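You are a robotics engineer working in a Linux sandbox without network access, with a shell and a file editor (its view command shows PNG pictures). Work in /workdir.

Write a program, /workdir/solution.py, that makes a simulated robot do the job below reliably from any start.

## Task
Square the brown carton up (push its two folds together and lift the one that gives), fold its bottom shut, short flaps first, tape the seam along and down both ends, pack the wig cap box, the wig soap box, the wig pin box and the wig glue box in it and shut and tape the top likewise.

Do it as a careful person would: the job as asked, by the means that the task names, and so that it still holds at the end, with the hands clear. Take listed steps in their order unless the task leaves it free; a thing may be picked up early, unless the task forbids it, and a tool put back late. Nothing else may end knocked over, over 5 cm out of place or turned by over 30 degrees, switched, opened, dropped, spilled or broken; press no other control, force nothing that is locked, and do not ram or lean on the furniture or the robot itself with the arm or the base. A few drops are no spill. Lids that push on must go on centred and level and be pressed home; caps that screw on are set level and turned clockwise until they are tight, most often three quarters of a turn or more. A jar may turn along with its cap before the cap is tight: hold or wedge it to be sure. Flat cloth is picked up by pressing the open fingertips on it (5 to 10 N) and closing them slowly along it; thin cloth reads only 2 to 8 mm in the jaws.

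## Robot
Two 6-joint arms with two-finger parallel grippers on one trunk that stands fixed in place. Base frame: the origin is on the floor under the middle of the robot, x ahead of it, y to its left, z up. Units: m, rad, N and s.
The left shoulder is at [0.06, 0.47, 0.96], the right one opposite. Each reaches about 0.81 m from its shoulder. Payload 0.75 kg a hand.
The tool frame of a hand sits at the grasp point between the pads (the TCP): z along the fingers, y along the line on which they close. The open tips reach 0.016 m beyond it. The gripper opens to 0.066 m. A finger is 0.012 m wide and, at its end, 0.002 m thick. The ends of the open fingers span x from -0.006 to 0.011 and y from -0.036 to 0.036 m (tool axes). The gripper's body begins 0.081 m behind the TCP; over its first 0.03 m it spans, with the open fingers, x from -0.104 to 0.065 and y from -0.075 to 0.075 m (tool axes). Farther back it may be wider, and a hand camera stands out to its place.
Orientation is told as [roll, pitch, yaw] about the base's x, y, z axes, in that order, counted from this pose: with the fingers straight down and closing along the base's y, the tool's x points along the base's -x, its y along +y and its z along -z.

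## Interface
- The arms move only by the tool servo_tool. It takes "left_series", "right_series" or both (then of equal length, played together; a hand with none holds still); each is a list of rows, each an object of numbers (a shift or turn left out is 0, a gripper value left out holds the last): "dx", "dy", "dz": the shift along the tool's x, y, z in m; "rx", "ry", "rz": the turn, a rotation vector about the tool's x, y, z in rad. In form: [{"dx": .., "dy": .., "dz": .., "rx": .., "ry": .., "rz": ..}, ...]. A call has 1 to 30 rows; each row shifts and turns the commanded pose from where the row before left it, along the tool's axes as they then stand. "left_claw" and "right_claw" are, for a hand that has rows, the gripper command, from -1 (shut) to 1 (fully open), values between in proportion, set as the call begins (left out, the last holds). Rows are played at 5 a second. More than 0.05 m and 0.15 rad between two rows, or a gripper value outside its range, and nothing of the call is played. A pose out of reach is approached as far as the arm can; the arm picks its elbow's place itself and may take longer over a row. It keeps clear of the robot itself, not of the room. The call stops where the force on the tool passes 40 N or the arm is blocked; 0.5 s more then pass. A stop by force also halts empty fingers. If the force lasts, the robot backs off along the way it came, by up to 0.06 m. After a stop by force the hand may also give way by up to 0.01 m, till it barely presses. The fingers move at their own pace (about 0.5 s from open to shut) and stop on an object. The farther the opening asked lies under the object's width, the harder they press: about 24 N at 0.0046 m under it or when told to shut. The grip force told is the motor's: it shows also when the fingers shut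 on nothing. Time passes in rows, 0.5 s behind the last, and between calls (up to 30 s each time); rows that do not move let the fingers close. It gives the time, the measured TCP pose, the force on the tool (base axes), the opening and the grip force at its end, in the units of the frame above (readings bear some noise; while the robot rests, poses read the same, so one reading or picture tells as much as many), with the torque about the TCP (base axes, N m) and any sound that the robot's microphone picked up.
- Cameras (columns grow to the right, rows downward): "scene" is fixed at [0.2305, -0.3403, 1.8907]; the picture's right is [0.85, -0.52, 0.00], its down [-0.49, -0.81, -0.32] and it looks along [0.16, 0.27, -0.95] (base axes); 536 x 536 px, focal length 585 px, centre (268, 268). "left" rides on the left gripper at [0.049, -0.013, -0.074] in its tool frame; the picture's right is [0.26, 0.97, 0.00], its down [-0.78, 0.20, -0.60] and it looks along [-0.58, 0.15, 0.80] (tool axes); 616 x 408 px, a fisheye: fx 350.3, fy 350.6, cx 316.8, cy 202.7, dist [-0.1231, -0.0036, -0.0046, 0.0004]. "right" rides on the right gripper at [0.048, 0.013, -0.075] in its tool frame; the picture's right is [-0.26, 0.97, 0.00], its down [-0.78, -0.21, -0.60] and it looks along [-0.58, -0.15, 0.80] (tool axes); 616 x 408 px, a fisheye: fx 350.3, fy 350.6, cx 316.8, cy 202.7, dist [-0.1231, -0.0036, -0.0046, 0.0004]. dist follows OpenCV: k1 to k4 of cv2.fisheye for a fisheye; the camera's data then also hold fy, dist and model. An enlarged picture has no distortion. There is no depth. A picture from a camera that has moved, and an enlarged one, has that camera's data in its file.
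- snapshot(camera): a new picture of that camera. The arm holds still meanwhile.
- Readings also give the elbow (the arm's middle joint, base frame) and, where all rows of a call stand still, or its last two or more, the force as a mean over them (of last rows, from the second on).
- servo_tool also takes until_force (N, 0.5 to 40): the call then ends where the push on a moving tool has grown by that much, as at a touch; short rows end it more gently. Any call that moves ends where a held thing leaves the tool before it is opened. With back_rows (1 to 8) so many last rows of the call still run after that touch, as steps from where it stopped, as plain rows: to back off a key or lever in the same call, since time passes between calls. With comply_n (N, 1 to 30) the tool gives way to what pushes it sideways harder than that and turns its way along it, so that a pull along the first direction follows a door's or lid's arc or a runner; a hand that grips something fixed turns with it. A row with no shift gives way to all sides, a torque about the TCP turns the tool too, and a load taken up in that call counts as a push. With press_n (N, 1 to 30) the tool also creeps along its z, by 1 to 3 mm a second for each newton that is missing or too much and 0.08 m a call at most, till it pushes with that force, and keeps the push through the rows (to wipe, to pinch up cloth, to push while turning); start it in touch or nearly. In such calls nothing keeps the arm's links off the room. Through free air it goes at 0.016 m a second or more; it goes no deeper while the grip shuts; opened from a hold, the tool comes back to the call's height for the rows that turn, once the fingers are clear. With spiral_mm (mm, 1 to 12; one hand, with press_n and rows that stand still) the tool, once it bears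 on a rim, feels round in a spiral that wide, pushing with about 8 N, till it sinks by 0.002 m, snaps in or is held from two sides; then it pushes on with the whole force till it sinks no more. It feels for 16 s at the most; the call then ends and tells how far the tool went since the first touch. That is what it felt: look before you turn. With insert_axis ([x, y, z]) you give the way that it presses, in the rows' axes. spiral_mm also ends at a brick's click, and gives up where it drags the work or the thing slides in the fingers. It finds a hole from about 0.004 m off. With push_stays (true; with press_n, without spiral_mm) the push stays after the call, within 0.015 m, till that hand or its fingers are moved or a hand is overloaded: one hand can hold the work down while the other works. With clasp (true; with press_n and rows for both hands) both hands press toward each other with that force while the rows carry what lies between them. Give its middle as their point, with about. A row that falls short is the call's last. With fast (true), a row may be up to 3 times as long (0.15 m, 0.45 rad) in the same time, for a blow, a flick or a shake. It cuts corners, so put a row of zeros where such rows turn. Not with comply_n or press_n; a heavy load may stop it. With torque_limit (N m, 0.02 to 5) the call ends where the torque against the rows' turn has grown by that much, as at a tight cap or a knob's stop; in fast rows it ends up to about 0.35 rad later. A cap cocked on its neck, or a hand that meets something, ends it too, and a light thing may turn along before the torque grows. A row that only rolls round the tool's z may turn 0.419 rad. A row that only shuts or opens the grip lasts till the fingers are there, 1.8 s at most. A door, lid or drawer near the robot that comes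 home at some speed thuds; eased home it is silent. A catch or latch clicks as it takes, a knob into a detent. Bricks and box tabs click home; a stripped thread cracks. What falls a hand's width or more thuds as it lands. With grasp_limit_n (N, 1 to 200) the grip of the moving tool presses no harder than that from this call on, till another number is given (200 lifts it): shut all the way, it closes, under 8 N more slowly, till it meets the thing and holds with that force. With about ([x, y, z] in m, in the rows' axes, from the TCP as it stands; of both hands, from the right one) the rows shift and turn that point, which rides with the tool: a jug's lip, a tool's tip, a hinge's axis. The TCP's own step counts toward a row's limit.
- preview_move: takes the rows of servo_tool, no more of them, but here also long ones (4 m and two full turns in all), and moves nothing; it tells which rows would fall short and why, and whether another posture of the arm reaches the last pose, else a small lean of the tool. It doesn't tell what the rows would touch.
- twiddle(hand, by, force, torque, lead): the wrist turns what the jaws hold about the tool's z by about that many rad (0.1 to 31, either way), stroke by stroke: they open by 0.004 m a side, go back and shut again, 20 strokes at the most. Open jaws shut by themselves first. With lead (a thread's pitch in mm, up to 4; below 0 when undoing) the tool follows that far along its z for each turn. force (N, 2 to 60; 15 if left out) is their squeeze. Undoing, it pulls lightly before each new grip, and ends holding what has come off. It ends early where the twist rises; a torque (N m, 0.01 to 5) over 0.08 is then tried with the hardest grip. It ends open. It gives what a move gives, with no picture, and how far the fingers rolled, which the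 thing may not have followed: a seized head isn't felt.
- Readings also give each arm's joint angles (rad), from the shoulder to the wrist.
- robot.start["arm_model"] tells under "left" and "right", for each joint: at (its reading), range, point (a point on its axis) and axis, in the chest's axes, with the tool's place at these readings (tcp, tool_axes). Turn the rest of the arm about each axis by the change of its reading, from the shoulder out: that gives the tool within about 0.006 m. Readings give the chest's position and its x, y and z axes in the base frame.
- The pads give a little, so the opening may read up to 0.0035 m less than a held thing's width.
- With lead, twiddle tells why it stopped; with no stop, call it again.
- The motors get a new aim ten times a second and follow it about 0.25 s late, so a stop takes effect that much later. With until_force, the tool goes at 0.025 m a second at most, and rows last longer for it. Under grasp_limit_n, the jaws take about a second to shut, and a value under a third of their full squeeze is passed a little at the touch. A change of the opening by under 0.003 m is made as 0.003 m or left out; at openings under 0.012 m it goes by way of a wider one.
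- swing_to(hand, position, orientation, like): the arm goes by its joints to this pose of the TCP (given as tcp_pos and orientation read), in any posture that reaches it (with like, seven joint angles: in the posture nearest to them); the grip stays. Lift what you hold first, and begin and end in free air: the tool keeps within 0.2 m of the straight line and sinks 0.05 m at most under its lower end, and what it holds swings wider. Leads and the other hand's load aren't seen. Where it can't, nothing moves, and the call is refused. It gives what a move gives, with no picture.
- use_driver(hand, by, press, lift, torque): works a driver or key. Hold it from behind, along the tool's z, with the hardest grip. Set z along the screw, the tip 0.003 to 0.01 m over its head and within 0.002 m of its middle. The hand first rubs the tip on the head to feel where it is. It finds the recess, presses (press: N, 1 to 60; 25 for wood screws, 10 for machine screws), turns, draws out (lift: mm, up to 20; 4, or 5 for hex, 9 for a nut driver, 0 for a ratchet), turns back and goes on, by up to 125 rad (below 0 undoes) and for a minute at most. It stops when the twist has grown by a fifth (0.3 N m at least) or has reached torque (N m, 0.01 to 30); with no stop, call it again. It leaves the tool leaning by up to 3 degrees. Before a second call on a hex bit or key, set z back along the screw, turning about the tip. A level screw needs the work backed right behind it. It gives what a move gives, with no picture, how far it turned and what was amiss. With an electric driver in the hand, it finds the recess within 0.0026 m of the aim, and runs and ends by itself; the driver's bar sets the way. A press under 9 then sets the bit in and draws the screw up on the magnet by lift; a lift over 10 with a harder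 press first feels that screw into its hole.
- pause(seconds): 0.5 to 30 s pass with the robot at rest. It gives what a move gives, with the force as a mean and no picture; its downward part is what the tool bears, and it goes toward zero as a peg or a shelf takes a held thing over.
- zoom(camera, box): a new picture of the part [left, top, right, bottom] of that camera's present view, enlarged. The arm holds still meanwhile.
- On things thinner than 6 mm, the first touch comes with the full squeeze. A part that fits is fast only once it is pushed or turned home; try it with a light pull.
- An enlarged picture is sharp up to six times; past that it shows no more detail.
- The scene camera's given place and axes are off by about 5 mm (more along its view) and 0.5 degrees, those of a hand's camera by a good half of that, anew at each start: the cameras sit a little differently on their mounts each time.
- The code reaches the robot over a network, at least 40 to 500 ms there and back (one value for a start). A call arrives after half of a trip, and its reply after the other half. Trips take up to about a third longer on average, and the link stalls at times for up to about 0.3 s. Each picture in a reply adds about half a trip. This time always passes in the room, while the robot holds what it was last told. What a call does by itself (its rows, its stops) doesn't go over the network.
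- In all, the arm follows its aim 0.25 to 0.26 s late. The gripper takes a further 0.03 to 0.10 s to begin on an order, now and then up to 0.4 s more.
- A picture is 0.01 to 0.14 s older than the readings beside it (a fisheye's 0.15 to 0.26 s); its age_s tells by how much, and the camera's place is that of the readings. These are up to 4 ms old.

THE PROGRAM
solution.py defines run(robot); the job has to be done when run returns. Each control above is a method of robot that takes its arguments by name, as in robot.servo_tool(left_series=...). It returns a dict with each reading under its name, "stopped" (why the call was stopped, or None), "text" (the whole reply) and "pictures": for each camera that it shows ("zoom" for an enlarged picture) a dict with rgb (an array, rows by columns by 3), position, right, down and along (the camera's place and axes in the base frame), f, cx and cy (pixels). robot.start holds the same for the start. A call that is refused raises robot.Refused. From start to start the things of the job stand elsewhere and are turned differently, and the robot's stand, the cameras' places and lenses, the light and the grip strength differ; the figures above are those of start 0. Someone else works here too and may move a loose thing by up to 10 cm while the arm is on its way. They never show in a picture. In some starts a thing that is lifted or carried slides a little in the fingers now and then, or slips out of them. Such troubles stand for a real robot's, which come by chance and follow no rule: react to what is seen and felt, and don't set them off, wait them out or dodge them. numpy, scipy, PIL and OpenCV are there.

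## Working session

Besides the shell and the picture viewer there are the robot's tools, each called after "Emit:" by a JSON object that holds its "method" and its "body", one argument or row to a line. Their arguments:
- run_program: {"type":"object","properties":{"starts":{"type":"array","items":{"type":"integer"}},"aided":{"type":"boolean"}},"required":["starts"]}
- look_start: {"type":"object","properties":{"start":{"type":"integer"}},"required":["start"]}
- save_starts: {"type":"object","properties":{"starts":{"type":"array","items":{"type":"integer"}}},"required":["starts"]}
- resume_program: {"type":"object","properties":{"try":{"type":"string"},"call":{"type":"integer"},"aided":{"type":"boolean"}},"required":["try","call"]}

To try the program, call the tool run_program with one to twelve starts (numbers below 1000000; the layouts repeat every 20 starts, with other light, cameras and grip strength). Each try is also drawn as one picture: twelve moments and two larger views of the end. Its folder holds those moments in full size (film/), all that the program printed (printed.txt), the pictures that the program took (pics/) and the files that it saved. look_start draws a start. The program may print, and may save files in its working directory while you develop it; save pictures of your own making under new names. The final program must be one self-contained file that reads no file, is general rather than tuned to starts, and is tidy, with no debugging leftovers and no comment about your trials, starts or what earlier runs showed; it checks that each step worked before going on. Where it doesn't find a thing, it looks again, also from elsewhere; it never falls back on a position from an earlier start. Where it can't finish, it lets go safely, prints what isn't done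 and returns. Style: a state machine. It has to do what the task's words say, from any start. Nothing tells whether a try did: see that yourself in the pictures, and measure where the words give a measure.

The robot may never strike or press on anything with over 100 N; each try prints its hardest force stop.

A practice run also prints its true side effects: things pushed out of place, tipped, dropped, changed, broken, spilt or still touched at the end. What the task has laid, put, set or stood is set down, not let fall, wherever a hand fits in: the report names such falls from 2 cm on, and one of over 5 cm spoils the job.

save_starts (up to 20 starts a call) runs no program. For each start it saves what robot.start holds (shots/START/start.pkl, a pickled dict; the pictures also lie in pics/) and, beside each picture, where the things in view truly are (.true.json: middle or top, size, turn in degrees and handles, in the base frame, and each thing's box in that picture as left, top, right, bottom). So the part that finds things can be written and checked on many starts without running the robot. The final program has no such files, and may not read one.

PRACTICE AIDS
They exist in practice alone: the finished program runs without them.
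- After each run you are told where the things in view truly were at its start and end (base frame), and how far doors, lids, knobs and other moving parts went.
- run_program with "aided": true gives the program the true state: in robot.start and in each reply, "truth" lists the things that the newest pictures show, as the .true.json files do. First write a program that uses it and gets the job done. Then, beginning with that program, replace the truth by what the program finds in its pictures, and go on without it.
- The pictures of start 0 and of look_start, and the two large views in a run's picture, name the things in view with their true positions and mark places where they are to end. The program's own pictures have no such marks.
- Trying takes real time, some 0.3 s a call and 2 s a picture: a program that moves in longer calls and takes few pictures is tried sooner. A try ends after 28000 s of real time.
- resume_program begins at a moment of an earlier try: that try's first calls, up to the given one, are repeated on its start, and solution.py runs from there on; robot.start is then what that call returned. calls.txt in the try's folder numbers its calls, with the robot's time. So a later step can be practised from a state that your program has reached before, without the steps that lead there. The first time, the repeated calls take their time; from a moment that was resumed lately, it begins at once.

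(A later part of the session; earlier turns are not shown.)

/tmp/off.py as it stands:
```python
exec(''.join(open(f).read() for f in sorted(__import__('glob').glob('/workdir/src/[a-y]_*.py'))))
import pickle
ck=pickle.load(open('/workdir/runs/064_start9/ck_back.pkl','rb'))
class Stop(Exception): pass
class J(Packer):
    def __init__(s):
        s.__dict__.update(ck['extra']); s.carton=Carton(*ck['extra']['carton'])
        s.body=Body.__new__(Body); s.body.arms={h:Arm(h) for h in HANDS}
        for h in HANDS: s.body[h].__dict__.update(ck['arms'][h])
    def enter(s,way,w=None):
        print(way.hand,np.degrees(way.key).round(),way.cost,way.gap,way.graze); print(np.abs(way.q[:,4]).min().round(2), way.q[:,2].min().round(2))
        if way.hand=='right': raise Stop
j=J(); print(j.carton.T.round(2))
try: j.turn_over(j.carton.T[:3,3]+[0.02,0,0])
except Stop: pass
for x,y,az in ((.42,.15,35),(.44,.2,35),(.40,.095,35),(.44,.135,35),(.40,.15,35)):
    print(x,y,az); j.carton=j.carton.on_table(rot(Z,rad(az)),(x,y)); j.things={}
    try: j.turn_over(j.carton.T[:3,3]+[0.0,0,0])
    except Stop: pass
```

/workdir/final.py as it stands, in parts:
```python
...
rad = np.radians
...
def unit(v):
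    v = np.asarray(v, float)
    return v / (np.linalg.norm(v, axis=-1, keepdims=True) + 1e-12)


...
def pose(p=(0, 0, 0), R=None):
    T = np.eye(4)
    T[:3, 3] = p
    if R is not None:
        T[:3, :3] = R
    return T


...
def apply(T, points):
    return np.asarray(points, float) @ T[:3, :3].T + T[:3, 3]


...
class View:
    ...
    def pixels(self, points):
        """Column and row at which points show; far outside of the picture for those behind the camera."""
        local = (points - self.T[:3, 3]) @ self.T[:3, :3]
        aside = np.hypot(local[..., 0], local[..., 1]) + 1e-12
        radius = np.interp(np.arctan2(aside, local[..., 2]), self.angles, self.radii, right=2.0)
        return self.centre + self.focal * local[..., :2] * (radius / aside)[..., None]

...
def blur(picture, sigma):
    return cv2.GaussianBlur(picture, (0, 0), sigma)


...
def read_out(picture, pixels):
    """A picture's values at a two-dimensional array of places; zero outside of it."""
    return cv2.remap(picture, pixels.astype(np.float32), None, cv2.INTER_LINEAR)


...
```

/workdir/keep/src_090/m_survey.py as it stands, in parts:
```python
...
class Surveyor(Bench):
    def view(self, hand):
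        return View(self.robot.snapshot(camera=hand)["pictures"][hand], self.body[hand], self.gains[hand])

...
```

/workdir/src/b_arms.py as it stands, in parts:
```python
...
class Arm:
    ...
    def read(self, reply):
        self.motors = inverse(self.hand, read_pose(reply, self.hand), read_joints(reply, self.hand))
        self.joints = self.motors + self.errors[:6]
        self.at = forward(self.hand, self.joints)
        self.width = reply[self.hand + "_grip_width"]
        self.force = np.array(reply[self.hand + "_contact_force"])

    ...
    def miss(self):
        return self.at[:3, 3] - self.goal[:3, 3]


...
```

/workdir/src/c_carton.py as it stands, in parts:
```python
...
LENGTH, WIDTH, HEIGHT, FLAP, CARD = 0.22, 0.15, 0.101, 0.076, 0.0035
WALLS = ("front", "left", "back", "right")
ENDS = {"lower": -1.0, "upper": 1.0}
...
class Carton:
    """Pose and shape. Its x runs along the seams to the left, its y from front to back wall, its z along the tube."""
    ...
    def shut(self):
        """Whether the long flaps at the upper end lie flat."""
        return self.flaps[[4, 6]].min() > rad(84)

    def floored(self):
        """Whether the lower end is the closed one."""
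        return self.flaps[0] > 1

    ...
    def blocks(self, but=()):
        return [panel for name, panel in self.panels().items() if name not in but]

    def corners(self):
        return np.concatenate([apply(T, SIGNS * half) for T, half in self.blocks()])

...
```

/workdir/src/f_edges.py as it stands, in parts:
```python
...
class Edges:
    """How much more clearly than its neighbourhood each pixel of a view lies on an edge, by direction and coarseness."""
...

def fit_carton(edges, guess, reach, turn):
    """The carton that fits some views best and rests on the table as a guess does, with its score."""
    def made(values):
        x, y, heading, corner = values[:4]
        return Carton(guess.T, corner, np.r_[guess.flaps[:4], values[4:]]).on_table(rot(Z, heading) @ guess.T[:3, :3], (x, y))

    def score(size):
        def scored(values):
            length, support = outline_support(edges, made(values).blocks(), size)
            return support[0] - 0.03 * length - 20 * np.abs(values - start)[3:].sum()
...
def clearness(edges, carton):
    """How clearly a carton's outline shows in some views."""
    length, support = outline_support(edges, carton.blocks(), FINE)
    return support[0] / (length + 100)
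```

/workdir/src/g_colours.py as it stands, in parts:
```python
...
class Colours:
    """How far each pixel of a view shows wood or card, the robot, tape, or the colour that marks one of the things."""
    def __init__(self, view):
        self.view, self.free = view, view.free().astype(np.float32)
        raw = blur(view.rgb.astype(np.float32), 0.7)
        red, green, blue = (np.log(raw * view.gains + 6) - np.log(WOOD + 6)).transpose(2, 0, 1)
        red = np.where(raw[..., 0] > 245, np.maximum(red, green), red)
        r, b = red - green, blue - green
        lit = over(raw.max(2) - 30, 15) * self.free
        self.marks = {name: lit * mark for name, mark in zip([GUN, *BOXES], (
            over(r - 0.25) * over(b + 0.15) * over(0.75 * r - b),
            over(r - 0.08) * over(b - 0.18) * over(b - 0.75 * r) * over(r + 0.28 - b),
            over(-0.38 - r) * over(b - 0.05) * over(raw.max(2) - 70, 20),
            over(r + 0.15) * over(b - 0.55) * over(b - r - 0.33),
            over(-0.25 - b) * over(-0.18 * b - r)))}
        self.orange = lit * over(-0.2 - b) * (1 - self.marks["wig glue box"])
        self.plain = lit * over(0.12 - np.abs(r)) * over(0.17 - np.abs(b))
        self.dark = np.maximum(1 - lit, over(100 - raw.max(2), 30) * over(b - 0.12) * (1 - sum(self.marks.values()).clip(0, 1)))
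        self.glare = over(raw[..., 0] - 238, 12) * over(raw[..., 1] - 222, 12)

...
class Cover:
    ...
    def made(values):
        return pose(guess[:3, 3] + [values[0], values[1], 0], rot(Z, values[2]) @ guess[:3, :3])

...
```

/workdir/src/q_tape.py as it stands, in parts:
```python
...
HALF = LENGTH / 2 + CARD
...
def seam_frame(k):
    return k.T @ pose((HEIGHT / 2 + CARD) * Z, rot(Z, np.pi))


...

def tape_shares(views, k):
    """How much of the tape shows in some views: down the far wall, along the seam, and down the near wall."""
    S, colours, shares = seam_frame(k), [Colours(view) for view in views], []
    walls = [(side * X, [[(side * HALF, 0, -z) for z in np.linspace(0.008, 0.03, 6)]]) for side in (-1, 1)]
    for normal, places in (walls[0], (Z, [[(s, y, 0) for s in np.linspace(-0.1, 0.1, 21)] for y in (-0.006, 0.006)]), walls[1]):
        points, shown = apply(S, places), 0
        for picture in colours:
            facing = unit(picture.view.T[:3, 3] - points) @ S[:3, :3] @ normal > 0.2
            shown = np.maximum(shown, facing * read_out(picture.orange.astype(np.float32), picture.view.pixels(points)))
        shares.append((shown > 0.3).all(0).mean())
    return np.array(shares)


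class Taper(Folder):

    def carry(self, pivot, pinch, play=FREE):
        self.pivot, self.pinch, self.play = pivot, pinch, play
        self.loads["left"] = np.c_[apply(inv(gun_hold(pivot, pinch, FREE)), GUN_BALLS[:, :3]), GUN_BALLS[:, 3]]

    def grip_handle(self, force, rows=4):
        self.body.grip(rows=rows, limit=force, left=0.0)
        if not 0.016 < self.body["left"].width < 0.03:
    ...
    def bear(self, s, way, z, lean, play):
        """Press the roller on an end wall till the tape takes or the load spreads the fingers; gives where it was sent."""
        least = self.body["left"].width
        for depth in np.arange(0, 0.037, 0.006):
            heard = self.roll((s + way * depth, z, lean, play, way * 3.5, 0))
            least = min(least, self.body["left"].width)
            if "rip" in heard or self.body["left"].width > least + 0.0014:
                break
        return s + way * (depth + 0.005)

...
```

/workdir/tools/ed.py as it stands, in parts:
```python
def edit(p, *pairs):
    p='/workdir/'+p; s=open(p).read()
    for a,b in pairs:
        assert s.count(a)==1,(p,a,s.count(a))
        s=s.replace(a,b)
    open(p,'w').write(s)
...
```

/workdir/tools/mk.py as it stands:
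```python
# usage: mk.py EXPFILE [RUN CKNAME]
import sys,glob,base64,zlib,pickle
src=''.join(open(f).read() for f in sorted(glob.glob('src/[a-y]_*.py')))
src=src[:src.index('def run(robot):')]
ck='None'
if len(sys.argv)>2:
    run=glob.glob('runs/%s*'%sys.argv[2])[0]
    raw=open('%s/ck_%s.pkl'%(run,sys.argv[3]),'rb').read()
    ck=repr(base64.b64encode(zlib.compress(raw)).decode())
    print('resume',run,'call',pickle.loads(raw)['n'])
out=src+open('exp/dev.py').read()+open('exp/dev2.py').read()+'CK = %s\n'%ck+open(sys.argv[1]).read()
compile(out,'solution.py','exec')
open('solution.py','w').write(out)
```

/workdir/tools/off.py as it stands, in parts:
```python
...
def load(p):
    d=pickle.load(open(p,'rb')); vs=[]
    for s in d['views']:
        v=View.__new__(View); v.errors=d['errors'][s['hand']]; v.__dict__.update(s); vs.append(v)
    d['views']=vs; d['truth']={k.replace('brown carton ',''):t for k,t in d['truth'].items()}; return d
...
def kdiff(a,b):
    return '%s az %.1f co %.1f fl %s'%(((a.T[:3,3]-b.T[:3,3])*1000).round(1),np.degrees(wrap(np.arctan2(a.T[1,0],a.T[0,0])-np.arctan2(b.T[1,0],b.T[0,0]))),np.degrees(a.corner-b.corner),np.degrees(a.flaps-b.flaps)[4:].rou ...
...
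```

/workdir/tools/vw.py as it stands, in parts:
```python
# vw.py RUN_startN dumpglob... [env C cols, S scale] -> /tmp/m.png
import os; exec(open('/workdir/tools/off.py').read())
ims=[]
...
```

```bash
cd /workdir; python3 - <<'EOF'
exec(open('/workdir/tools/ed.py').read())
s=open('src/q_tape.py').read()
a=s.index('def tape_shares'); b=s.index('class Taper')
s=s[:a]+'''def tape_shares(views, k):
    """How much of the tape, which is less blue than the card beside it, shows down the far wall, along the seam and down the near wall."""
    S, colours, shares = seam_frame(k), [Colours(view) for view in views], []
    walls = [(side * X, [(side * HALF, 0, -z) for z in np.linspace(0.008, 0.03, 6)]) for side in (-1, 1)]
    for normal, line in (walls[0], (Z, [(s, 0, 0) for s in np.linspace(-0.1, 0.1, 21)]), walls[1]):
        points, shown = apply(S, line + np.outer((-0.05, 0.05, -0.006, 0.006), Y)[:, None]), False
        for picture in colours:
            blue, free = read_out(np.dstack([picture.blue, picture.free]), picture.view.pixels(points)).transpose(2, 0, 1)
            seen = (free > 0.99) & (unit(picture.view.T[:3, 3] - points) @ S[:3, :3] @ normal > 0.2)
            card = np.where(seen, blue, np.inf)[:2].min(0)
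            shown |= np.isfinite(card) & (seen & (blue < card - 0.05))[2:].all(0)
        shares.append(shown.mean())
    return np.array(shares)


'''+s[b:]
open('src/q_tape.py','w').write(s)
edit('src/q_tape.py',('''            if "rip" in heard or self.body["left"].width > least + 0.0014:
                break
        return s + way * (depth + 0.005)''','''            lag = -way * self.body["left"].miss() @ seam_frame(self.carton)[:3, 0]
            if "rip" in heard or self.body["left"].width > least + 0.0014 or lag > 0.0055:
                break
        return s + way * (depth + min(0.005, 0.008 - lag))'''),
('till the tape takes or the load spreads the fingers;','till the tape takes or the load shows;'))
edit('src/g_colours.py',('''        self.orange = lit''','''        self.blue = blur(b, 1.3).astype(np.float32)
        self.orange = lit'''))
edit('src/c_carton.py',('''    def corners(self):''','''    def faces(self):
        """The blocks whose edges can be seen; an end that is shut shows as one lid."""
        ends = [end for end, closed in (("lower", self.floored()), ("upper", self.shut())) if closed]
        lids = [(self.T @ pose(ENDS[end] * HEIGHT / 2 * Z), np.array([LENGTH, WIDTH + CARD, CARD]) / 2) for end in ends]
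        return self.blocks(but=[(wall, end) for wall in WALLS for end in ends]) + lids

    def corners(self):'''))
EOF
cat > /tmp/t2.py <<'EOF'
exec(open('/workdir/tools/off.py').read())
old=Carton.blocks
for r,ns in (('095_start13',(274,366,382,400,417,563,710,807,897,181,619)),('095_start2',(273,292,632,181,309)),('093_start13',(238,)),('093_start2',(278,395))):
    for n in ns:
        f=glob.glob('/workdir/runs/%s/v_%03d_look.pkl'%(r,n))
        if not f: print(r,n,'none'); continue
        d=load(f[0]); t=Carton(*d['carton']); E=[Edges(v) for v in d['views']]; G=[Carton(*d['belief'])]+[Carton(*m) for m in d['maybe']]; line=''
        for mode in (0,1):
            if mode:
                src=open('/workdir/src/f_edges.py').read().replace('made(values).blocks()','made(values).faces()').replace('carton.blocks()','carton.faces()')
            else: src=open('/workdir/src/f_edges.py').read()
            exec(src[src.index('def fit_carton'):])
            fits=[fit_carton(E,g,0.03,rad(15)) for g in G]; k=max(fits,key=lambda f:f[1])[0]
            line+=' || q%.3f %s %s'%(clearness(E,k),[round(f[1]) for f in fits],kdiff(k,t))
        print(r[-7:],n,tape_shares(d['views'],k).round(2),line.replace('  ',' '))
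EOF
python3 /tmp/t2.py
```

```text
start13 274 [1. 1. 1.]  || q0.080 [226, 176] [ 1.5 -1.3 0. ] az 1.0 co -0.1 fl [-1. 5. -1. 8.] || q0.080 [209, 182] [-0.3 -1.3 0. ] az -0.2 co 0.5 fl [-1. 5. -1. 8.]
start13 366 [1. 1. 1.]  || q0.078 [216] [ 1.7 -1.3 0. ] az 0.5 co -0.6 fl [-1. 6. -1. 8.] || q0.085 [228] [ 0.8 -1.3 0. ] az -0.1 co 0.8 fl [-1. 6. -1. 8.]
start13 382 [0. 1. 1.]  || q0.091 [205, 196, 197] [ 2. -1.  0.2] az 0.3 co 0.6 fl [-1. 6. -1. 9.] || q0.103 [224, 221, 224] [ 3.2 -0.7 0.2] az 0.5 co 3.2 fl [-1. 6. -1. 9.]
start13 400 [1. 1. 0.]  || q0.080 [170, -30, 170] [3.5 0.3 2.5] az -87.7 co 0.6 fl [-0. 7. -1. 9.] || q0.102 [230, -7, 230] [ 1.7 -1.5 2.5] az -87.1 co 0.6 fl [-0. 7. -1. 9.]
start13 417 [0. 0. 0.]  || q0.105 [314, -32, 314] [ 2. -1.4 0.1] az -0.3 co -0.6 fl [ 3. -3. -1. 2.] || q0.106 [318, -4, 318] [ 2. -0.5 0.1] az -0.3 co -0.6 fl [ 2. -3. -1. 2.]
start13 563 [0. 0. 0.]  || q0.104 [192, 192] [ 0.5 -0.5 -0. ] az -0.9 co -0.6 fl [ 0. -2. -0. -0.] || q0.102 [189, 189] [ 1.4 -0.5 -0. ] az -0.9 co -0.6 fl [-1. -1. -0. -1.]
start13 710 [1. 1. 1.]  || q0.047 [78, 51] [-2. -2.5 -0. ] az -0.2 co -0.8 fl [-0. -5. -0. -2.] || q0.075 [149, 122] [-2. -2.5 -0. ] az -0.2 co -0.8 fl [-0. -5. -0. -2.]
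start13 807 [1. 1. 1.]  || q0.058 [125] [ 0.2 -0.9 -0. ] az 0.2 co -0.8 fl [-0. -5. -0. -1.] || q0.075 [152] [-0.1 -1.2 -0. ] az 0.2 co -0.8 fl [-0. -5. -0. -1.]
start13 897 [1. 1. 1.]  || q0.054 [110] [ 0.6 -1.9 -0. ] az 0.7 co -0.8 fl [-0. -5. -0. -1.] || q0.071 [138] [ 0.6 -1.9 -0. ] az 0.7 co -0.8 fl [-0. -5. -0. -1.]
start13 181 [0. 0. 0.]  || q0.112 [315, 278] [1.2 0.4 0.1] az -0.3 co 0.5 fl [ 1. 6. 3. 10.] || q0.112 [315, 278] [1.2 0.4 0.1] az -0.3 co 0.5 fl [ 1. 6. 3. 10.]
start13 619 [0. 0. 0.]  || q0.105 [257, 201] [ 1.2 -1.2 -0.1] az -0.5 co -0.8 fl [ 1. -3. -2. 0.] || q0.108 [265, 204] [ 1.2 -1.2 -0.1] az -0.5 co -0.8 fl [ 1. -3. -2. 0.]
_start2 273 [1. 1. 1.]  || q0.077 [210, 183] [-8.4 2.6 0.2] az 0.1 co -0.3 fl [-0. 6. -0. 1.] || q0.078 [200, 172] [-9.3 1.7 0.2] az 0.7 co 0.3 fl [-0. 6. -0. 1.]
_start2 292 [1. 1. 0.]  || q0.071 [139, 139] [-8.6 1.5 1.6] az -89.3 co -3.5 fl [-0. 7. -0. 1.] || q0.074 [142, 142] [-9.5 6.  0.8] az -91.3 co -1.7 fl [-0. 7. -0. 1.]
_start2 632 [1. 1. 1.]  || q0.072 [115, 174] [-9.4 1.5 0. ] az 0.7 co 3.4 fl [-70. -2. -22.  3.] || q0.073 [155, 172] [-9.4 1.5 0. ] az 0.7 co 3.4 fl [-70. -6. -22.  3.]
_start2 181 [0. 0. 0.]  || q0.117 [339, 302] [-9.1 4.  0.1] az 0.6 co 0.2 fl [-1. 6. 1. 1.] || q0.117 [339, 302] [-9.1 4.  0.1] az 0.6 co 0.2 fl [-1. 6. 1. 1.]
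_start2 309 [0. 0. 0.]  || q0.092 [262, -47, 262] [-7.9 3.8 0. ] az 0.5 co 3.5 fl [-2. -0. -1. 2.] || q0.106 [314, -45, 314] [-7.9 0.2 0. ] az 0.5 co 3.5 fl [-0. -2. -4. 2.]
start13 238 [1. 1. 1.]  || q0.070 [178, 152] [ 0.5 -1.1 0. ] az 0.1 co -0.1 fl [-1. 4. -1. 8.] || q0.076 [191, 164] [ 0.5 -1.1 0. ] az 0.1 co -0.1 fl [-1. 4. -1. 8.]
_start2 278 [1. 1. 1.]  || q0.079 [212, 229] [-8.9 2.2 0.2] az 0.6 co -1.3 fl [-76. 32. -19. 12.] || q0.086 [233, 229] [-8.  3.1 0.2] az 0.6 co -0.1 fl [-0. 8. -0. 12.]
_start2 395 [1. 1. 1.]  || q0.068 [171, 171] [-11.  2.4  0.2] az 0.7 co 0.8 fl [-0. 32. -0. 12.] || q0.067 [152, 152] [-9.2 0.6 0.2] az -0.5 co -1.6 fl [-0. 32. -0. 12.]
```

```bash
cd /workdir; sed -i 's/made(values).blocks()/made(values).faces()/; s/outline_support(edges, carton.blocks(), FINE)/outline_support(edges, carton.faces(), FINE)/' src/f_edges.py; grep -c "faces()" src/f_edges.py; python3 tools/dry.py 9 | tail -8; python3 tools/mk.py exp/x1.py
```

```text
3
layout 9 [0.4   0.165]
  tape [0.39  0.105] pack [0.39 0.  ] drag [ 0. -0.]
  park            9s cpu 0.3 l:trunk 3 
  spread_flaps   17s cpu 0.5 arms -0 
  total 779 s, cpu 17
```

Emit:
{"method": "run_program", "body": {
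  "starts": [9,3,0,6,1,5,10,12],
  "aided": true
}}

```text
start 9: the program ran to its end; ended at 516 s after 294 calls; force stops 0; side effects: none; picture: runs/096_start9/film.png
truly, at the start (base frame, m): brown carton middle [0.4, 0.165, 0.742], turned -90.0 degrees; wig cap box middle [0.278, -0.202, 0.761], turned -97.0 degrees; brown carton inside top [0.355, 0.165, 0.818], turned -90.0 degrees; wig soap box middle [0.364, -0.209, 0.76], turned -95.0 degrees; wig pin box middle [0.446, -0.216, 0.758], turned -94.0 degrees; wig glue box middle [0.517, -0.222, 0.759], turned -92.0 degrees; brown carton left bottom flap middle [0.315, 0.2, 0.748], turned to 0.0 degrees (shut 90.0, open 0.0); brown carton front bottom flap middle [0.311, 0.165, 0.742], turned to 0.0 degrees (shut 90.0, open 0.0); brown carton left wall middle [0.4, 0.2, 0.748], turned to 2.0 degrees (shut 90.0, open 0.0); brown carton back bottom flap middle [0.311, 0.015, 0.751], turned to 0.0 degrees (shut 90.0, open 0.0); order tray middle [0.398, -0.212, 0.745], turned -95.0 degrees; brown carton back wall middle [0.4, 0.015, 0.751], turned to 178.0 degrees (shut 90.0, open 0.0); brown carton left top flap middle [0.485, 0.2, 0.748], turned to 0.0 degrees (shut 90.0, open 0.0); brown carton front top flap middle [0.489, 0.165, 0.742], turned to 0.0 degrees (shut 90.0, open 0.0); brown carton back top flap middle [0.489, 0.015, 0.751], turned to 0.0 degrees (shut 90.0, open 0.0); red tape gun middle [0.401, 0.418, 0.773], turned -4.0 degrees
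truly, at the end (base frame, m): brown carton middle [0.342, 0.177, 0.866], turned -144.0 degrees; wig cap box middle [0.278, -0.202, 0.761], turned -97.0 degrees; brown carton inside top [0.387, 0.115, 0.911], turned -144.0 degrees; wig soap box middle [0.364, -0.209, 0.76], turned -95.0 degrees; wig pin box middle [0.446, -0.216, 0.758], turned -94.0 degrees; wig glue box middle [0.517, -0.222, 0.759], turned -92.0 degrees; brown carton right bottom flap middle [0.327, 0.072, 0.911], turned to 92.7 degrees (shut 90.0, open 0.0); brown carton front bottom flap middle [0.364, 0.146, 0.917], turned to 90.5 degrees (shut 90.0, open 0.0); brown carton right wall middle [0.297, 0.049, 0.866], turned to 89.7 degrees (shut 90.0, open 0.0); brown carton back bottom flap middle [0.41, 0.084, 0.917], turned to 90.4 degrees (shut 90.0, open 0.0); brown carton left bottom flap middle [0.447, 0.159, 0.911], turned to 92.9 degrees (shut 90.0, open 0.0); brown carton back wall middle [0.432, 0.053, 0.866], turned to 90.3 degrees (shut 90.0, open 0.0); brown carton left wall middle [0.477, 0.181, 0.866], turned to 89.7 degrees (shut 90.0, open 0.0); red tape gun middle [0.396, 0.419, 0.773], turned -3.0 degrees; brown carton right top flap middle [0.297, 0.049, 0.782], turned to -0.0 degrees (shut 90.0, open 0.0); brown carton front top flap middle [0.343, 0.177, 0.778], turned to 1.4 degrees (shut 90.0, open 0.0)
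truly, parts that move: brown carton left bottom flap turns from 90 (shut) to 0 (open) degrees: 0 at the start, 0 to 148.1 on the way, 92.9 at the end; brown carton front bottom flap turns from 90 (shut) to 0 (open) degrees: 0 at the start, -0.1 to 90.6 on the way, 90.5 at the end; brown carton left wall turns from 90 (shut) to 0 (open) degrees: 2 at the start, 2 to 135 on the way, 89.7 at the end; brown carton back bottom flap turns from 90 (shut) to 0 (open) degrees: 0 at the start, -6 to 90.4 on the way, 90.4 at the end; brown carton back wall turns from 90 (shut) to 0 (open) degrees: 178 at the start, 45 to 178 on the way, 90.3 at the end; brown carton left top flap turns from 90 (shut) to 0 (open) degrees: 0 at the start, 0 to 0 on the way, 0 at the end; brown carton front top flap turns from 90 (shut) to 0 (open) degrees: 0 at the start, 0 to 6.3 on the way, 1.4 at the end; brown carton back top flap turns from 90 (shut) to 0 (open) degrees: 0 at the start, -3.5 to 2.1 on the way, 0.5 at the end
Stopped before 'put_back' (last trouble: the right hand finds no free way). Not done: shutting and taping the bottom, packing the wig cap box, packing the wig soap box, packing the wig pin box, packing the wig glue box, shutting and taping the top.
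END put_back 0 4

start 3: the program ran to its end; ended at 532 s after 221 calls; force stops 1, the hardest at 40 N; side effects: none; picture: runs/096_start3/film.png
truly, at the start (base frame, m): brown carton middle [0.5, 0.265, 0.742], turned -90.0 degrees; wig cap box middle [0.386, -0.088, 0.761], turned -92.0 degrees; brown carton inside top [0.456, 0.265, 0.818], turned -90.0 degrees; wig soap box middle [0.472, -0.087, 0.76], turned -90.0 degrees; wig pin box middle [0.554, -0.087, 0.758], turned -89.0 degrees; wig glue box middle [0.626, -0.086, 0.759], turned -87.0 degrees; order tray middle [0.506, -0.087, 0.745], turned -90.0 degrees; brown carton right bottom flap middle [0.415, 0.08, 0.744], turned to -0.0 degrees (shut 90.0, open 0.0); brown carton left bottom flap middle [0.415, 0.3, 0.748], turned to 0.0 degrees (shut 90.0, open 0.0); brown carton back bottom flap middle [0.411, 0.115, 0.751], turned to 0.0 degrees (shut 90.0, open 0.0); brown carton front bottom flap middle [0.411, 0.265, 0.742], turned to 0.0 degrees (shut 90.0, open 0.0); brown carton left wall middle [0.5, 0.3, 0.748], turned to 2.0 degrees (shut 90.0, open 0.0); brown carton back wall middle [0.5, 0.115, 0.751], turned to 178.0 degrees (shut 90.0, open 0.0); brown carton left top flap middle [0.585, 0.3, 0.748], turned to 0.0 degrees (shut 90.0, open 0.0); brown carton back top flap middle [0.589, 0.115, 0.751], turned to 0.0 degrees (shut 90.0, open 0.0); brown carton front top flap middle [0.589, 0.265, 0.742], turned to 0.0 degrees (shut 90.0, open 0.0)
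truly, at the end (base frame, m): brown carton middle [0.341, 0.193, 0.866], turned -142.0 degrees; wig cap box middle [0.396, -0.114, 0.761], turned -94.0 degrees; brown carton inside top [0.388, 0.132, 0.911], turned -142.0 degrees; wig soap box middle [0.471, -0.093, 0.76], turned -89.0 degrees; wig pin box middle [0.553, -0.09, 0.758], turned -87.0 degrees; wig glue box middle [0.625, -0.088, 0.759], turned -86.0 degrees; brown carton front bottom flap middle [0.346, 0.185, 0.954], turned to 14.1 degrees (shut 90.0, open 0.0); brown carton back bottom flap middle [0.435, 0.072, 0.955], turned to 0.3 degrees (shut 90.0, open 0.0); brown carton right bottom flap middle [0.329, 0.087, 0.92], turned to 80.5 degrees (shut 90.0, open 0.0); brown carton right wall middle [0.3, 0.063, 0.866], turned to 89.9 degrees (shut 90.0, open 0.0); brown carton left bottom flap middle [0.446, 0.178, 0.911], turned to 92.8 degrees (shut 90.0, open 0.0); brown carton back wall middle [0.435, 0.072, 0.866], turned to 90.1 degrees (shut 90.0, open 0.0); brown carton left wall middle [0.476, 0.201, 0.866], turned to 89.9 degrees (shut 90.0, open 0.0); brown carton right top flap middle [0.3, 0.063, 0.782], turned to 0.0 degrees (shut 90.0, open 0.0); brown carton front top flap middle [0.341, 0.193, 0.778], turned to 0.2 degrees (shut 90.0, open 0.0); brown carton back top flap middle [0.435, 0.072, 0.778], turned to 0.5 degrees (shut 90.0, open 0.0)
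truly, parts that move: brown carton right bottom flap turns from 90 (shut) to 0 (open) degrees: -0 at the start, -0.1 to 133.1 on the way, 80.5 at the end; brown carton left bottom flap turns from 90 (shut) to 0 (open) degrees: 0 at the start, 0 to 152.6 on the way, 92.8 at the end; brown carton back bottom flap turns from 90 (shut) to 0 (open) degrees: 0 at the start, -5.2 to 0.7 on the way, 0.3 at the end; brown carton front bottom flap turns from 90 (shut) to 0 (open) degrees: 0 at the start, -0.9 to 35.5 on the way, 14.1 at the end; brown carton left wall turns from 90 (shut) to 0 (open) degrees: 2 at the start, 2 to 135 on the way, 89.9 at the end; brown carton back wall turns from 90 (shut) to 0 (open) degrees: 178 at the start, 45 to 178 on the way, 90.1 at the end; brown carton left top flap turns from 90 (shut) to 0 (open) degrees: 0 at the start, 0 to 0 on the way, 0 at the end; brown carton back top flap turns from 90 (shut) to 0 (open) degrees: 0 at the start, 0 to 7.8 on the way, 0.5 at the end
Stopped before 'tuck_in' (last trouble: a move was stopped: stopped in row 8 (left hand): the force on the tool passed its limit at 40 N (the readings are from after the stop); the commanded pose is now the measured one). Not done: shutting and taping the bottom, packing the wig cap box, packing the wig soap box, packing the wig pin box, packing the wig glue box, shutting and taping the top.
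END tuck_in 0 4

start 0: the program ran to its end; ended at 1179 s after 626 calls; force stops 0; side effects: none; picture: runs/096_start0/film.png
truly, at the start (base frame, m): wig cap box middle [0.391, -0.276, 0.761], turned -79.0 degrees; brown carton inside top [0.455, 0.165, 0.818], turned -90.0 degrees; wig soap box middle [0.475, -0.256, 0.76], turned -78.0 degrees; wig pin box middle [0.555, -0.238, 0.758], turned -76.0 degrees; wig glue box middle [0.625, -0.222, 0.759], turned -75.0 degrees; brown carton front bottom flap middle [0.411, 0.165, 0.742], turned to 0.0 degrees (shut 90.0, open 0.0); brown carton left bottom flap middle [0.415, 0.2, 0.748], turned to 0.0 degrees (shut 90.0, open 0.0); brown carton back bottom flap middle [0.411, 0.015, 0.751], turned to 0.0 degrees (shut 90.0, open 0.0); brown carton left wall middle [0.5, 0.2, 0.748], turned to 2.0 degrees (shut 90.0, open 0.0); brown carton back wall middle [0.5, 0.015, 0.751], turned to 178.0 degrees (shut 90.0, open 0.0); brown carton right wall middle [0.5, -0.02, 0.744], turned to 2.0 degrees (shut 90.0, open 0.0); brown carton left top flap middle [0.585, 0.2, 0.748], turned to 0.0 degrees (shut 90.0, open 0.0); brown carton front top flap middle [0.589, 0.165, 0.742], turned to 0.0 degrees (shut 90.0, open 0.0); brown carton back top flap middle [0.589, 0.015, 0.751], turned to 0.0 degrees (shut 90.0, open 0.0); red tape gun middle [0.501, 0.411, 0.773], turned 3.0 degrees; packing tray middle [0.505, 0.411, 0.745], turned -87.0 degrees
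truly, at the end (base frame, m): brown carton middle [0.345, 0.171, 0.792], turned 32.0 degrees; red tape gun middle [0.487, 0.408, 0.773], turned 5.0 degrees; brown carton left top flap middle [0.325, 0.069, 0.839], turned to 90.1 degrees (shut 90.0, open 0.0); packing tray middle [0.506, 0.411, 0.745], turned -87.0 degrees; brown carton right top flap middle [0.451, 0.145, 0.839], turned to 90.0 degrees (shut 90.0, open 0.0); brown carton left wall middle [0.293, 0.047, 0.792], turned to 87.9 degrees (shut 90.0, open 0.0); brown carton right wall middle [0.483, 0.167, 0.792], turned to 87.9 degrees (shut 90.0, open 0.0); brown carton front top flap middle [0.365, 0.138, 0.843], turned to 90.3 degrees (shut 90.0, open 0.0); brown carton back top flap middle [0.411, 0.076, 0.843], turned to 90.3 degrees (shut 90.0, open 0.0); brown carton back wall middle [0.431, 0.044, 0.792], turned to 92.1 degrees (shut 90.0, open 0.0); order tray middle [0.508, -0.249, 0.745], turned -77.0 degrees; carton leaflet middle [0.836, 0.104, 0.873], turned -80.0 degrees
truly, parts that move: brown carton front bottom flap turns from 90 (shut) to 0 (open) degrees: 0 at the start, -5.8 to 90.4 on the way, 90 at the end; brown carton left bottom flap turns from 90 (shut) to 0 (open) degrees: 0 at the start, 0 to 151.6 on the way, 89.7 at the end; brown carton back bottom flap turns from 90 (shut) to 0 (open) degrees: 0 at the start, -11.6 to 90.4 on the way, 90 at the end; brown carton left wall turns from 90 (shut) to 0 (open) degrees: 2 at the start, 2 to 135 on the way, 87.9 at the end; brown carton back wall turns from 90 (shut) to 0 (open) degrees: 178 at the start, 45 to 178 on the way, 92.1 at the end; brown carton right wall turns from 90 (shut) to 0 (open) degrees: 2 at the start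, 2 to 135 on the way, 87.9 at the end; brown carton left top flap turns from 90 (shut) to 0 (open) degrees: 0 at the start, 0 to 146.3 on the way, 90.1 at the end; brown carton front top flap turns from 90 (shut) to 0 (open) degrees: 0 at the start, -73.6 to 90.4 on the way, 90.3 at the end
END done 2 0

start 6: the program ran to its end; ended at 822 s after 433 calls; force stops 1, the hardest at 40 N; side effects: none; picture: runs/096_start6/film.png
truly, at the start (base frame, m): brown carton middle [0.35, 0.265, 0.742], turned -90.0 degrees; wig cap box middle [0.219, -0.114, 0.761], turned -91.0 degrees; brown carton inside top [0.306, 0.265, 0.818], turned -90.0 degrees; wig soap box middle [0.305, -0.112, 0.76], turned -89.0 degrees; wig pin box middle [0.387, -0.109, 0.758], turned -87.0 degrees; wig glue box middle [0.459, -0.107, 0.759], turned -86.0 degrees; red tape gun middle [0.362, 0.507, 0.773], turned -2.0 degrees; brown carton left wall middle [0.35, 0.3, 0.748], turned to 2.0 degrees (shut 90.0, open 0.0); brown carton left top flap middle [0.435, 0.3, 0.748], turned to 0.0 degrees (shut 90.0, open 0.0); packing tray middle [0.367, 0.507, 0.745], turned -92.0 degrees; order tray middle [0.339, -0.111, 0.745], turned -88.0 degrees; brown carton front top flap middle [0.439, 0.265, 0.742], turned to 0.0 degrees (shut 90.0, open 0.0); brown carton left bottom flap middle [0.265, 0.3, 0.748], turned to 0.0 degrees (shut 90.0, open 0.0); brown carton back wall middle [0.35, 0.115, 0.751], turned to 178.0 degrees (shut 90.0, open 0.0); brown carton right bottom flap middle [0.265, 0.08, 0.744], turned to -0.0 degrees (shut 90.0, open 0.0); brown carton front bottom flap middle [0.261, 0.265, 0.742], turned to 0.0 degrees (shut 90.0, open 0.0)
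truly, at the end (base frame, m): brown carton middle [0.362, 0.137, 0.792], turned 5.0 degrees; wig cap box middle [0.218, -0.111, 0.761], turned -92.0 degrees; brown carton inside top [0.368, 0.061, 0.748], turned 5.0 degrees; wig soap box middle [0.31, -0.108, 0.76], turned -85.0 degrees; wig pin box middle [0.387, -0.109, 0.758], turned -87.0 degrees; wig glue box middle [0.459, -0.107, 0.759], turned -86.0 degrees; order tray middle [0.339, -0.111, 0.745], turned -88.0 degrees; brown carton back top flap middle [0.381, -0.036, 0.875], turned to -33.6 degrees (shut 90.0, open 0.0); brown carton back wall middle [0.379, -0.015, 0.792], turned to 91.7 degrees (shut 90.0, open 0.0); brown carton left top flap middle [0.259, 0.051, 0.877], turned to 0.1 degrees (shut 90.0, open 0.0); brown carton left wall middle [0.259, 0.051, 0.792], turned to 88.3 degrees (shut 90.0, open 0.0); brown carton left bottom flap middle [0.297, 0.056, 0.746], turned to 90.0 degrees (shut 90.0, open 0.0); brown carton back bottom flap middle [0.376, 0.023, 0.742], turned to 90.3 degrees (shut 90.0, open 0.0); brown carton front top flap middle [0.36, 0.16, 0.874], turned to -35.9 degrees (shut 90.0, open 0.0); brown carton front bottom flap middle [0.365, 0.099, 0.742], turned to 90.3 degrees (shut 90.0, open 0.0); brown carton right bottom flap middle [0.444, 0.066, 0.746], turned to 90.0 degrees (shut 90.0, open 0.0)
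truly, parts that move: brown carton left wall turns from 90 (shut) to 0 (open) degrees: 2 at the start, 2 to 135 on the way, 88.3 at the end; brown carton left top flap turns from 90 (shut) to 0 (open) degrees: 0 at the start, 0 to 0.1 on the way, 0.1 at the end; brown carton front top flap turns from 90 (shut) to 0 (open) degrees: 0 at the start, -73.1 to 4.5 on the way, -35.9 at the end; brown carton left bottom flap turns from 90 (shut) to 0 (open) degrees: 0 at the start, 0 to 148.8 on the way, 90 at the end; brown carton back wall turns from 90 (shut) to 0 (open) degrees: 178 at the start, 45 to 178 on the way, 91.7 at the end; brown carton right bottom flap turns from 90 (shut) to 0 (open) degrees: -0 at the start, -0 to 148.4 on the way, 90 at the end; brown carton front bottom flap turns from 90 (shut) to 0 (open) degrees: 0 at the start, 0 to 90.3 on the way, 90.3 at the end; brown carton back top flap turns from 90 (shut) to 0 (open) degrees: 0 at the start, -68.3 to 2.4 on the way, -33.6 at the end
END look 1 4

start 1: the program ran to its end; ended at 1297 s after 668 calls; force stops 0; side effects: none; picture: runs/096_start1/film.png
truly, at the start (base frame, m): brown carton middle [0.35, 0.165, 0.742], turned -90.0 degrees; wig cap box middle [0.233, -0.265, 0.761], turned -90.0 degrees; brown carton inside top [0.305, 0.165, 0.818], turned -90.0 degrees; wig soap box middle [0.319, -0.262, 0.76], turned -89.0 degrees; wig pin box middle [0.401, -0.259, 0.758], turned -87.0 degrees; wig glue box middle [0.473, -0.256, 0.759], turned -86.0 degrees; order tray middle [0.353, -0.261, 0.745], turned -88.0 degrees; brown carton right wall middle [0.35, -0.02, 0.744], turned to 2.0 degrees (shut 90.0, open 0.0); brown carton right top flap middle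 [0.435, -0.02, 0.744], turned to -0.0 degrees (shut 90.0, open 0.0); brown carton back wall middle [0.35, 0.015, 0.751], turned to 178.0 degrees (shut 90.0, open 0.0); brown carton right bottom flap middle [0.265, -0.02, 0.744], turned to -0.0 degrees (shut 90.0, open 0.0); brown carton back top flap middle [0.439, 0.015, 0.751], turned to 0.0 degrees (shut 90.0, open 0.0); brown carton back bottom flap middle [0.261, 0.015, 0.751], turned to 0.0 degrees (shut 90.0, open 0.0); brown carton front bottom flap middle [0.261, 0.165, 0.742], turned to 0.0 degrees (shut 90.0, open 0.0); brown carton left bottom flap middle [0.265, 0.2, 0.748], turned to 0.0 degrees (shut 90.0, open 0.0); brown carton left wall middle [0.35, 0.2, 0.748], turned to 2.0 degrees (shut 90.0, open 0.0)
truly, at the end (base frame, m): brown carton middle [0.331, 0.269, 0.792], turned -20.0 degrees; red tape gun middle [0.349, 0.442, 0.773], turned 2.0 degrees; packing tray middle [0.361, 0.442, 0.745], turned -89.0 degrees; brown carton back top flap middle [0.29, 0.153, 0.867], turned to 52.4 degrees (shut 90.0, open 0.0); brown carton front top flap middle [0.32, 0.241, 0.866], turned to 52.8 degrees (shut 90.0, open 0.0); brown carton back wall middle [0.279, 0.124, 0.793], turned to 90.9 degrees (shut 90.0, open 0.0); brown carton left top flap middle [0.236, 0.223, 0.841], turned to 87.8 degrees (shut 90.0, open 0.0); brown carton left wall middle [0.2, 0.236, 0.793], turned to 89.1 degrees (shut 90.0, open 0.0); brown carton right top flap middle [0.374, 0.17, 0.841], turned to 87.8 degrees (shut 90.0, open 0.0); order tray middle [0.353, -0.261, 0.745], turned -88.0 degrees
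truly, parts that move: brown carton right wall turns from 90 (shut) to 0 (open) degrees: 2 at the start, 2 to 135 on the way, 89.1 at the end; brown carton right top flap turns from 90 (shut) to 0 (open) degrees: -0 at the start, -0 to 140.8 on the way, 87.8 at the end; brown carton back wall turns from 90 (shut) to 0 (open) degrees: 178 at the start, 45 to 178 on the way, 90.9 at the end; brown carton right bottom flap turns from 90 (shut) to 0 (open) degrees: -0 at the start, -0 to 145.8 on the way, 89.8 at the end; brown carton back top flap turns from 90 (shut) to 0 (open) degrees: 0 at the start, -72.8 to 90.3 on the way, 52.4 at the end; brown carton back bottom flap turns from 90 (shut) to 0 (open) degrees: 0 at the start, -11.7 to 90.3 on the way, 89.9 at the end; brown carton front bottom flap turns from 90 (shut) to 0 (open) degrees: 0 at the start, -0.5 to 90.4 on the way, 89.9 at the end; brown carton left bottom flap turns from 90 (shut) to 0 (open) degrees: 0 at the start, 0 to 148.1 on the way, 89.7 at the end
END look 1 0

start 5: the program ran to its end; ended at 637 s after 322 calls; force stops 1, the hardest at 40 N; side effects: none; picture: runs/096_start5/film.png
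truly, at the start (base frame, m): wig cap box middle [0.342, -0.246, 0.761], turned -95.0 degrees; brown carton inside top [0.405, 0.165, 0.818], turned -90.0 degrees; wig soap box middle [0.428, -0.249, 0.76], turned -93.0 degrees; wig pin box middle [0.51, -0.253, 0.758], turned -92.0 degrees; wig glue box middle [0.582, -0.256, 0.759], turned -90.0 degrees; order tray middle [0.462, -0.251, 0.745], turned -93.0 degrees; brown carton right bottom flap middle [0.365, -0.02, 0.744], turned to -0.0 degrees (shut 90.0, open 0.0); brown carton right wall middle [0.45, -0.02, 0.744], turned to 2.0 degrees (shut 90.0, open 0.0); brown carton back bottom flap middle [0.361, 0.015, 0.751], turned to 0.0 degrees (shut 90.0, open 0.0); brown carton back wall middle [0.45, 0.015, 0.751], turned to 178.0 degrees (shut 90.0, open 0.0); brown carton left bottom flap middle [0.365, 0.2, 0.748], turned to 0.0 degrees (shut 90.0, open 0.0); brown carton front bottom flap middle [0.361, 0.165, 0.742], turned to 0.0 degrees (shut 90.0, open 0.0); brown carton left wall middle [0.45, 0.2, 0.748], turned to 2.0 degrees (shut 90.0, open 0.0); brown carton back top flap middle [0.539, 0.015, 0.751], turned to 0.0 degrees (shut 90.0, open 0.0); brown carton left top flap middle [0.535, 0.2, 0.748], turned to 0.0 degrees (shut 90.0, open 0.0); brown carton front top flap middle [0.539, 0.165, 0.742], turned to 0.0 degrees (shut 90.0, open 0.0)
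truly, at the end (base frame, m): brown carton middle [0.337, 0.163, 0.866], turned -140.0 degrees; wig cap box middle [0.342, -0.246, 0.761], turned -95.0 degrees; wig soap box middle [0.428, -0.249, 0.76], turned -93.0 degrees; wig pin box middle [0.51, -0.253, 0.758], turned -92.0 degrees; wig glue box middle [0.582, -0.256, 0.759], turned -90.0 degrees; brown carton front bottom flap middle [0.357, 0.139, 0.94], turned to 52.5 degrees (shut 90.0, open 0.0); brown carton right bottom flap middle [0.33, 0.057, 0.914], turned to 88.9 degrees (shut 90.0, open 0.0); brown carton back bottom flap middle [0.417, 0.068, 0.941], turned to 51.4 degrees (shut 90.0, open 0.0); brown carton right wall middle [0.3, 0.032, 0.866], turned to 90.1 degrees (shut 90.0, open 0.0); brown carton left bottom flap middle [0.443, 0.151, 0.915], turned to 87.6 degrees (shut 90.0, open 0.0); brown carton back wall middle [0.436, 0.045, 0.866], turned to 89.9 degrees (shut 90.0, open 0.0); brown carton left wall middle [0.473, 0.175, 0.866], turned to 90.1 degrees (shut 90.0, open 0.0); brown carton right top flap middle [0.3, 0.033, 0.782], turned to -0.0 degrees (shut 90.0, open 0.0); brown carton front top flap middle [0.337, 0.163, 0.778], turned to -0.5 degrees (shut 90.0, open 0.0); brown carton back top flap middle [0.435, 0.045, 0.778], turned to 1.4 degrees (shut 90.0, open 0.0); brown carton left top flap middle [0.473, 0.175, 0.782], turned to 0.0 degrees (shut 90.0, open 0.0)
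truly, parts that move: brown carton right bottom flap turns from 90 (shut) to 0 (open) degrees: -0 at the start, -0.1 to 152.1 on the way, 88.9 at the end; brown carton right wall turns from 90 (shut) to 0 (open) degrees: 2 at the start, 2 to 135 on the way, 90.1 at the end; brown carton back bottom flap turns from 90 (shut) to 0 (open) degrees: 0 at the start, -13.1 to 90.4 on the way, 51.4 at the end; brown carton back wall turns from 90 (shut) to 0 (open) degrees: 178 at the start, 45 to 178 on the way, 89.9 at the end; brown carton left bottom flap turns from 90 (shut) to 0 (open) degrees: 0 at the start, 0 to 144.7 on the way, 87.6 at the end; brown carton front bottom flap turns from 90 (shut) to 0 (open) degrees: 0 at the start, 0 to 90.3 on the way, 52.5 at the end; brown carton left wall turns from 90 (shut) to 0 (open) degrees: 2 at the start, 2 to 135 on the way, 90.1 at the end; brown carton back top flap turns from 90 (shut) to 0 (open) degrees: 0 at the start, 0 to 4.3 on the way, 1.4 at the end
Stopped before 'put_back' (last trouble: the right hand finds no free way). Not done: shutting and taping the bottom, packing the wig cap box, packing the wig soap box, packing the wig pin box, packing the wig glue box, shutting and taping the top, putting the tape gun back.
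END put_back 0 4

start 10: the program ran to its end; ended at 1390 s after 634 calls; force stops 4, the hardest at 44 N; side effects: none; picture: runs/096_start10/film.png
truly, at the start (base frame, m): wig cap box middle [0.242, -0.18, 0.761], turned -96.0 degrees; brown carton inside top [0.301, 0.195, 0.818], turned -92.0 degrees; wig soap box middle [0.328, -0.186, 0.76], turned -95.0 degrees; wig pin box middle [0.41, -0.192, 0.758], turned -93.0 degrees; wig glue box middle [0.482, -0.197, 0.759], turned -92.0 degrees; brown carton left wall middle [0.347, 0.228, 0.748], turned to 2.0 degrees (shut 90.0, open 0.0); brown carton left top flap middle [0.432, 0.225, 0.748], turned to 0.0 degrees (shut 90.0, open 0.0); brown carton left bottom flap middle [0.262, 0.231, 0.748], turned to 0.0 degrees (shut 90.0, open 0.0); brown carton right bottom flap middle [0.254, 0.011, 0.744], turned to -0.0 degrees (shut 90.0, open 0.0); brown carton right wall middle [0.339, 0.008, 0.744], turned to 2.0 degrees (shut 90.0, open 0.0); brown carton front top flap middle [0.435, 0.19, 0.742], turned to 0.0 degrees (shut 90.0, open 0.0); brown carton front bottom flap middle [0.257, 0.196, 0.742], turned to 0.0 degrees (shut 90.0, open 0.0); brown carton back bottom flap middle [0.252, 0.047, 0.751], turned to 0.0 degrees (shut 90.0, open 0.0); brown carton back wall middle [0.34, 0.043, 0.751], turned to 178.0 degrees (shut 90.0, open 0.0); order tray middle [0.362, -0.189, 0.745], turned -94.0 degrees; brown carton right top flap middle [0.424, 0.005, 0.744], turned to -0.0 degrees (shut 90.0, open 0.0)
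truly, at the end (base frame, m): brown carton middle [0.339, 0.167, 0.792], turned 33.0 degrees; wig soap box middle [0.438, 0.16, 0.763], turned -59.0 degrees; wig pin box middle [0.317, 0.08, 0.761], turned -53.0 degrees; wig glue box middle [0.374, 0.119, 0.792], turned -56.0 degrees; brown carton front top flap middle [0.347, 0.155, 0.878], turned to 23.1 degrees (shut 90.0, open 0.0); brown carton back top flap middle [0.436, 0.031, 0.879], turned to -21.2 degrees (shut 90.0, open 0.0); brown carton back wall middle [0.428, 0.043, 0.792], turned to 92.6 degrees (shut 90.0, open 0.0); brown carton right top flap middle [0.446, 0.144, 0.839], turned to 91.0 degrees (shut 90.0, open 0.0); brown carton left top flap middle [0.321, 0.066, 0.838], turned to 91.8 degrees (shut 90.0, open 0.0); brown carton right wall middle [0.477, 0.166, 0.792], turned to 87.4 degrees (shut 90.0, open 0.0); brown carton left wall middle [0.29, 0.043, 0.792], turned to 87.4 degrees (shut 90.0, open 0.0); brown carton back bottom flap middle [0.407, 0.074, 0.742], turned to 90.0 degrees (shut 90.0, open 0.0); brown carton right bottom flap middle [0.446, 0.144, 0.745], turned to 89.7 degrees (shut 90.0, open 0.0); brown carton left bottom flap middle [0.321, 0.066, 0.745], turned to 89.7 degrees (shut 90.0, open 0.0); order tray middle [0.362, -0.189, 0.745], turned -94.0 degrees; carton leaflet middle [0.678, 0.158, 0.873], turned -96.0 degrees
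truly, parts that move: brown carton left wall turns from 90 (shut) to 0 (open) degrees: 2 at the start, 2 to 133.9 on the way, 87.4 at the end; brown carton left top flap turns from 90 (shut) to 0 (open) degrees: 0 at the start, 0 to 146.6 on the way, 91.8 at the end; brown carton left bottom flap turns from 90 (shut) to 0 (open) degrees: 0 at the start, 0 to 149.7 on the way, 89.7 at the end; brown carton right bottom flap turns from 90 (shut) to 0 (open) degrees: -0 at the start, -0 to 147.4 on the way, 89.7 at the end; brown carton right wall turns from 90 (shut) to 0 (open) degrees: 2 at the start, 2 to 133.9 on the way, 87.4 at the end; brown carton front top flap turns from 90 (shut) to 0 (open) degrees: 0 at the start, -81.1 to 61.6 on the way, 23.1 at the end; brown carton front bottom flap turns from 90 (shut) to 0 (open) degrees: 0 at the start, -1.5 to 90.3 on the way, 90 at the end; brown carton back bottom flap turns from 90 (shut) to 0 (open) degrees: 0 at the start, -29.8 to 90.4 on the way, 90 at the end
END look 1 0

start 12: the program ran to its end; ended at 1180 s after 573 calls; force stops 0; side effects: none; picture: runs/096_start12/film.png
truly, at the start (base frame, m): brown carton middle [0.4, 0.165, 0.742], turned -90.0 degrees; wig cap box middle [0.306, -0.185, 0.761], turned -109.0 degrees; brown carton inside top [0.355, 0.165, 0.818], turned -90.0 degrees; wig soap box middle [0.388, -0.209, 0.76], turned -107.0 degrees; wig pin box middle [0.467, -0.233, 0.758], turned -106.0 degrees; wig glue box middle [0.536, -0.253, 0.759], turned -104.0 degrees; brown carton front bottom flap middle [0.311, 0.165, 0.742], turned to 0.0 degrees (shut 90.0, open 0.0); brown carton back bottom flap middle [0.311, 0.015, 0.751], turned to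 0.0 degrees (shut 90.0, open 0.0); brown carton left bottom flap middle [0.315, 0.2, 0.748], turned to 0.0 degrees (shut 90.0, open 0.0); brown carton back wall middle [0.4, 0.015, 0.751], turned to 178.0 degrees (shut 90.0, open 0.0); brown carton left wall middle [0.4, 0.2, 0.748], turned to 2.0 degrees (shut 90.0, open 0.0); brown carton front top flap middle [0.489, 0.165, 0.742], turned to 0.0 degrees (shut 90.0, open 0.0); brown carton left top flap middle [0.485, 0.2, 0.748], turned to 0.0 degrees (shut 90.0, open 0.0); brown carton back top flap middle [0.489, 0.015, 0.751], turned to 0.0 degrees (shut 90.0, open 0.0); order tray middle [0.421, -0.219, 0.745], turned -107.0 degrees; red tape gun middle [0.416, 0.395, 0.773], turned 0.0 degrees
truly, at the end (base frame, m): brown carton middle [0.334, 0.175, 0.792], turned 28.0 degrees; red tape gun middle [0.397, 0.396, 0.773], turned 2.0 degrees; packing tray middle [0.42, 0.395, 0.745], turned -90.0 degrees; brown carton left top flap middle [0.308, 0.075, 0.839], turned to 90.0 degrees (shut 90.0, open 0.0); brown carton right top flap middle [0.439, 0.143, 0.839], turned to 90.0 degrees (shut 90.0, open 0.0); brown carton right wall middle [0.472, 0.162, 0.792], turned to 87.5 degrees (shut 90.0, open 0.0); brown carton left wall middle [0.276, 0.056, 0.792], turned to 87.5 degrees (shut 90.0, open 0.0); brown carton front top flap middle [0.353, 0.141, 0.843], turned to 90.3 degrees (shut 90.0, open 0.0); brown carton back top flap middle [0.395, 0.077, 0.843], turned to 90.3 degrees (shut 90.0, open 0.0); brown carton back wall middle [0.413, 0.043, 0.792], turned to 92.5 degrees (shut 90.0, open 0.0); order tray middle [0.421, -0.219, 0.745], turned -107.0 degrees; carton leaflet middle [0.734, 0.085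, 0.873], turned -92.0 degrees
truly, parts that move: brown carton front bottom flap turns from 90 (shut) to 0 (open) degrees: 0 at the start, -0.3 to 90.4 on the way, 90 at the end; brown carton back bottom flap turns from 90 (shut) to 0 (open) degrees: 0 at the start, -7 to 90.4 on the way, 90 at the end; brown carton left bottom flap turns from 90 (shut) to 0 (open) degrees: 0 at the start, 0 to 152.7 on the way, 89.7 at the end; brown carton back wall turns from 90 (shut) to 0 (open) degrees: 178 at the start, 45 to 178 on the way, 92.5 at the end; brown carton left wall turns from 90 (shut) to 0 (open) degrees: 2 at the start, 2 to 135 on the way, 87.5 at the end; brown carton front top flap turns from 90 (shut) to 0 (open) degrees: 0 at the start, -74.2 to 90.3 on the way, 90.3 at the end; brown carton left top flap turns from 90 (shut) to 0 (open) degrees: 0 at the start, 0 to 146.2 on the way, 90 at the end; brown carton back top flap turns from 90 (shut) to 0 (open) degrees: 0 at the start, -74 to 90.3 on the way, 90.3 at the end
END done 2 0
```

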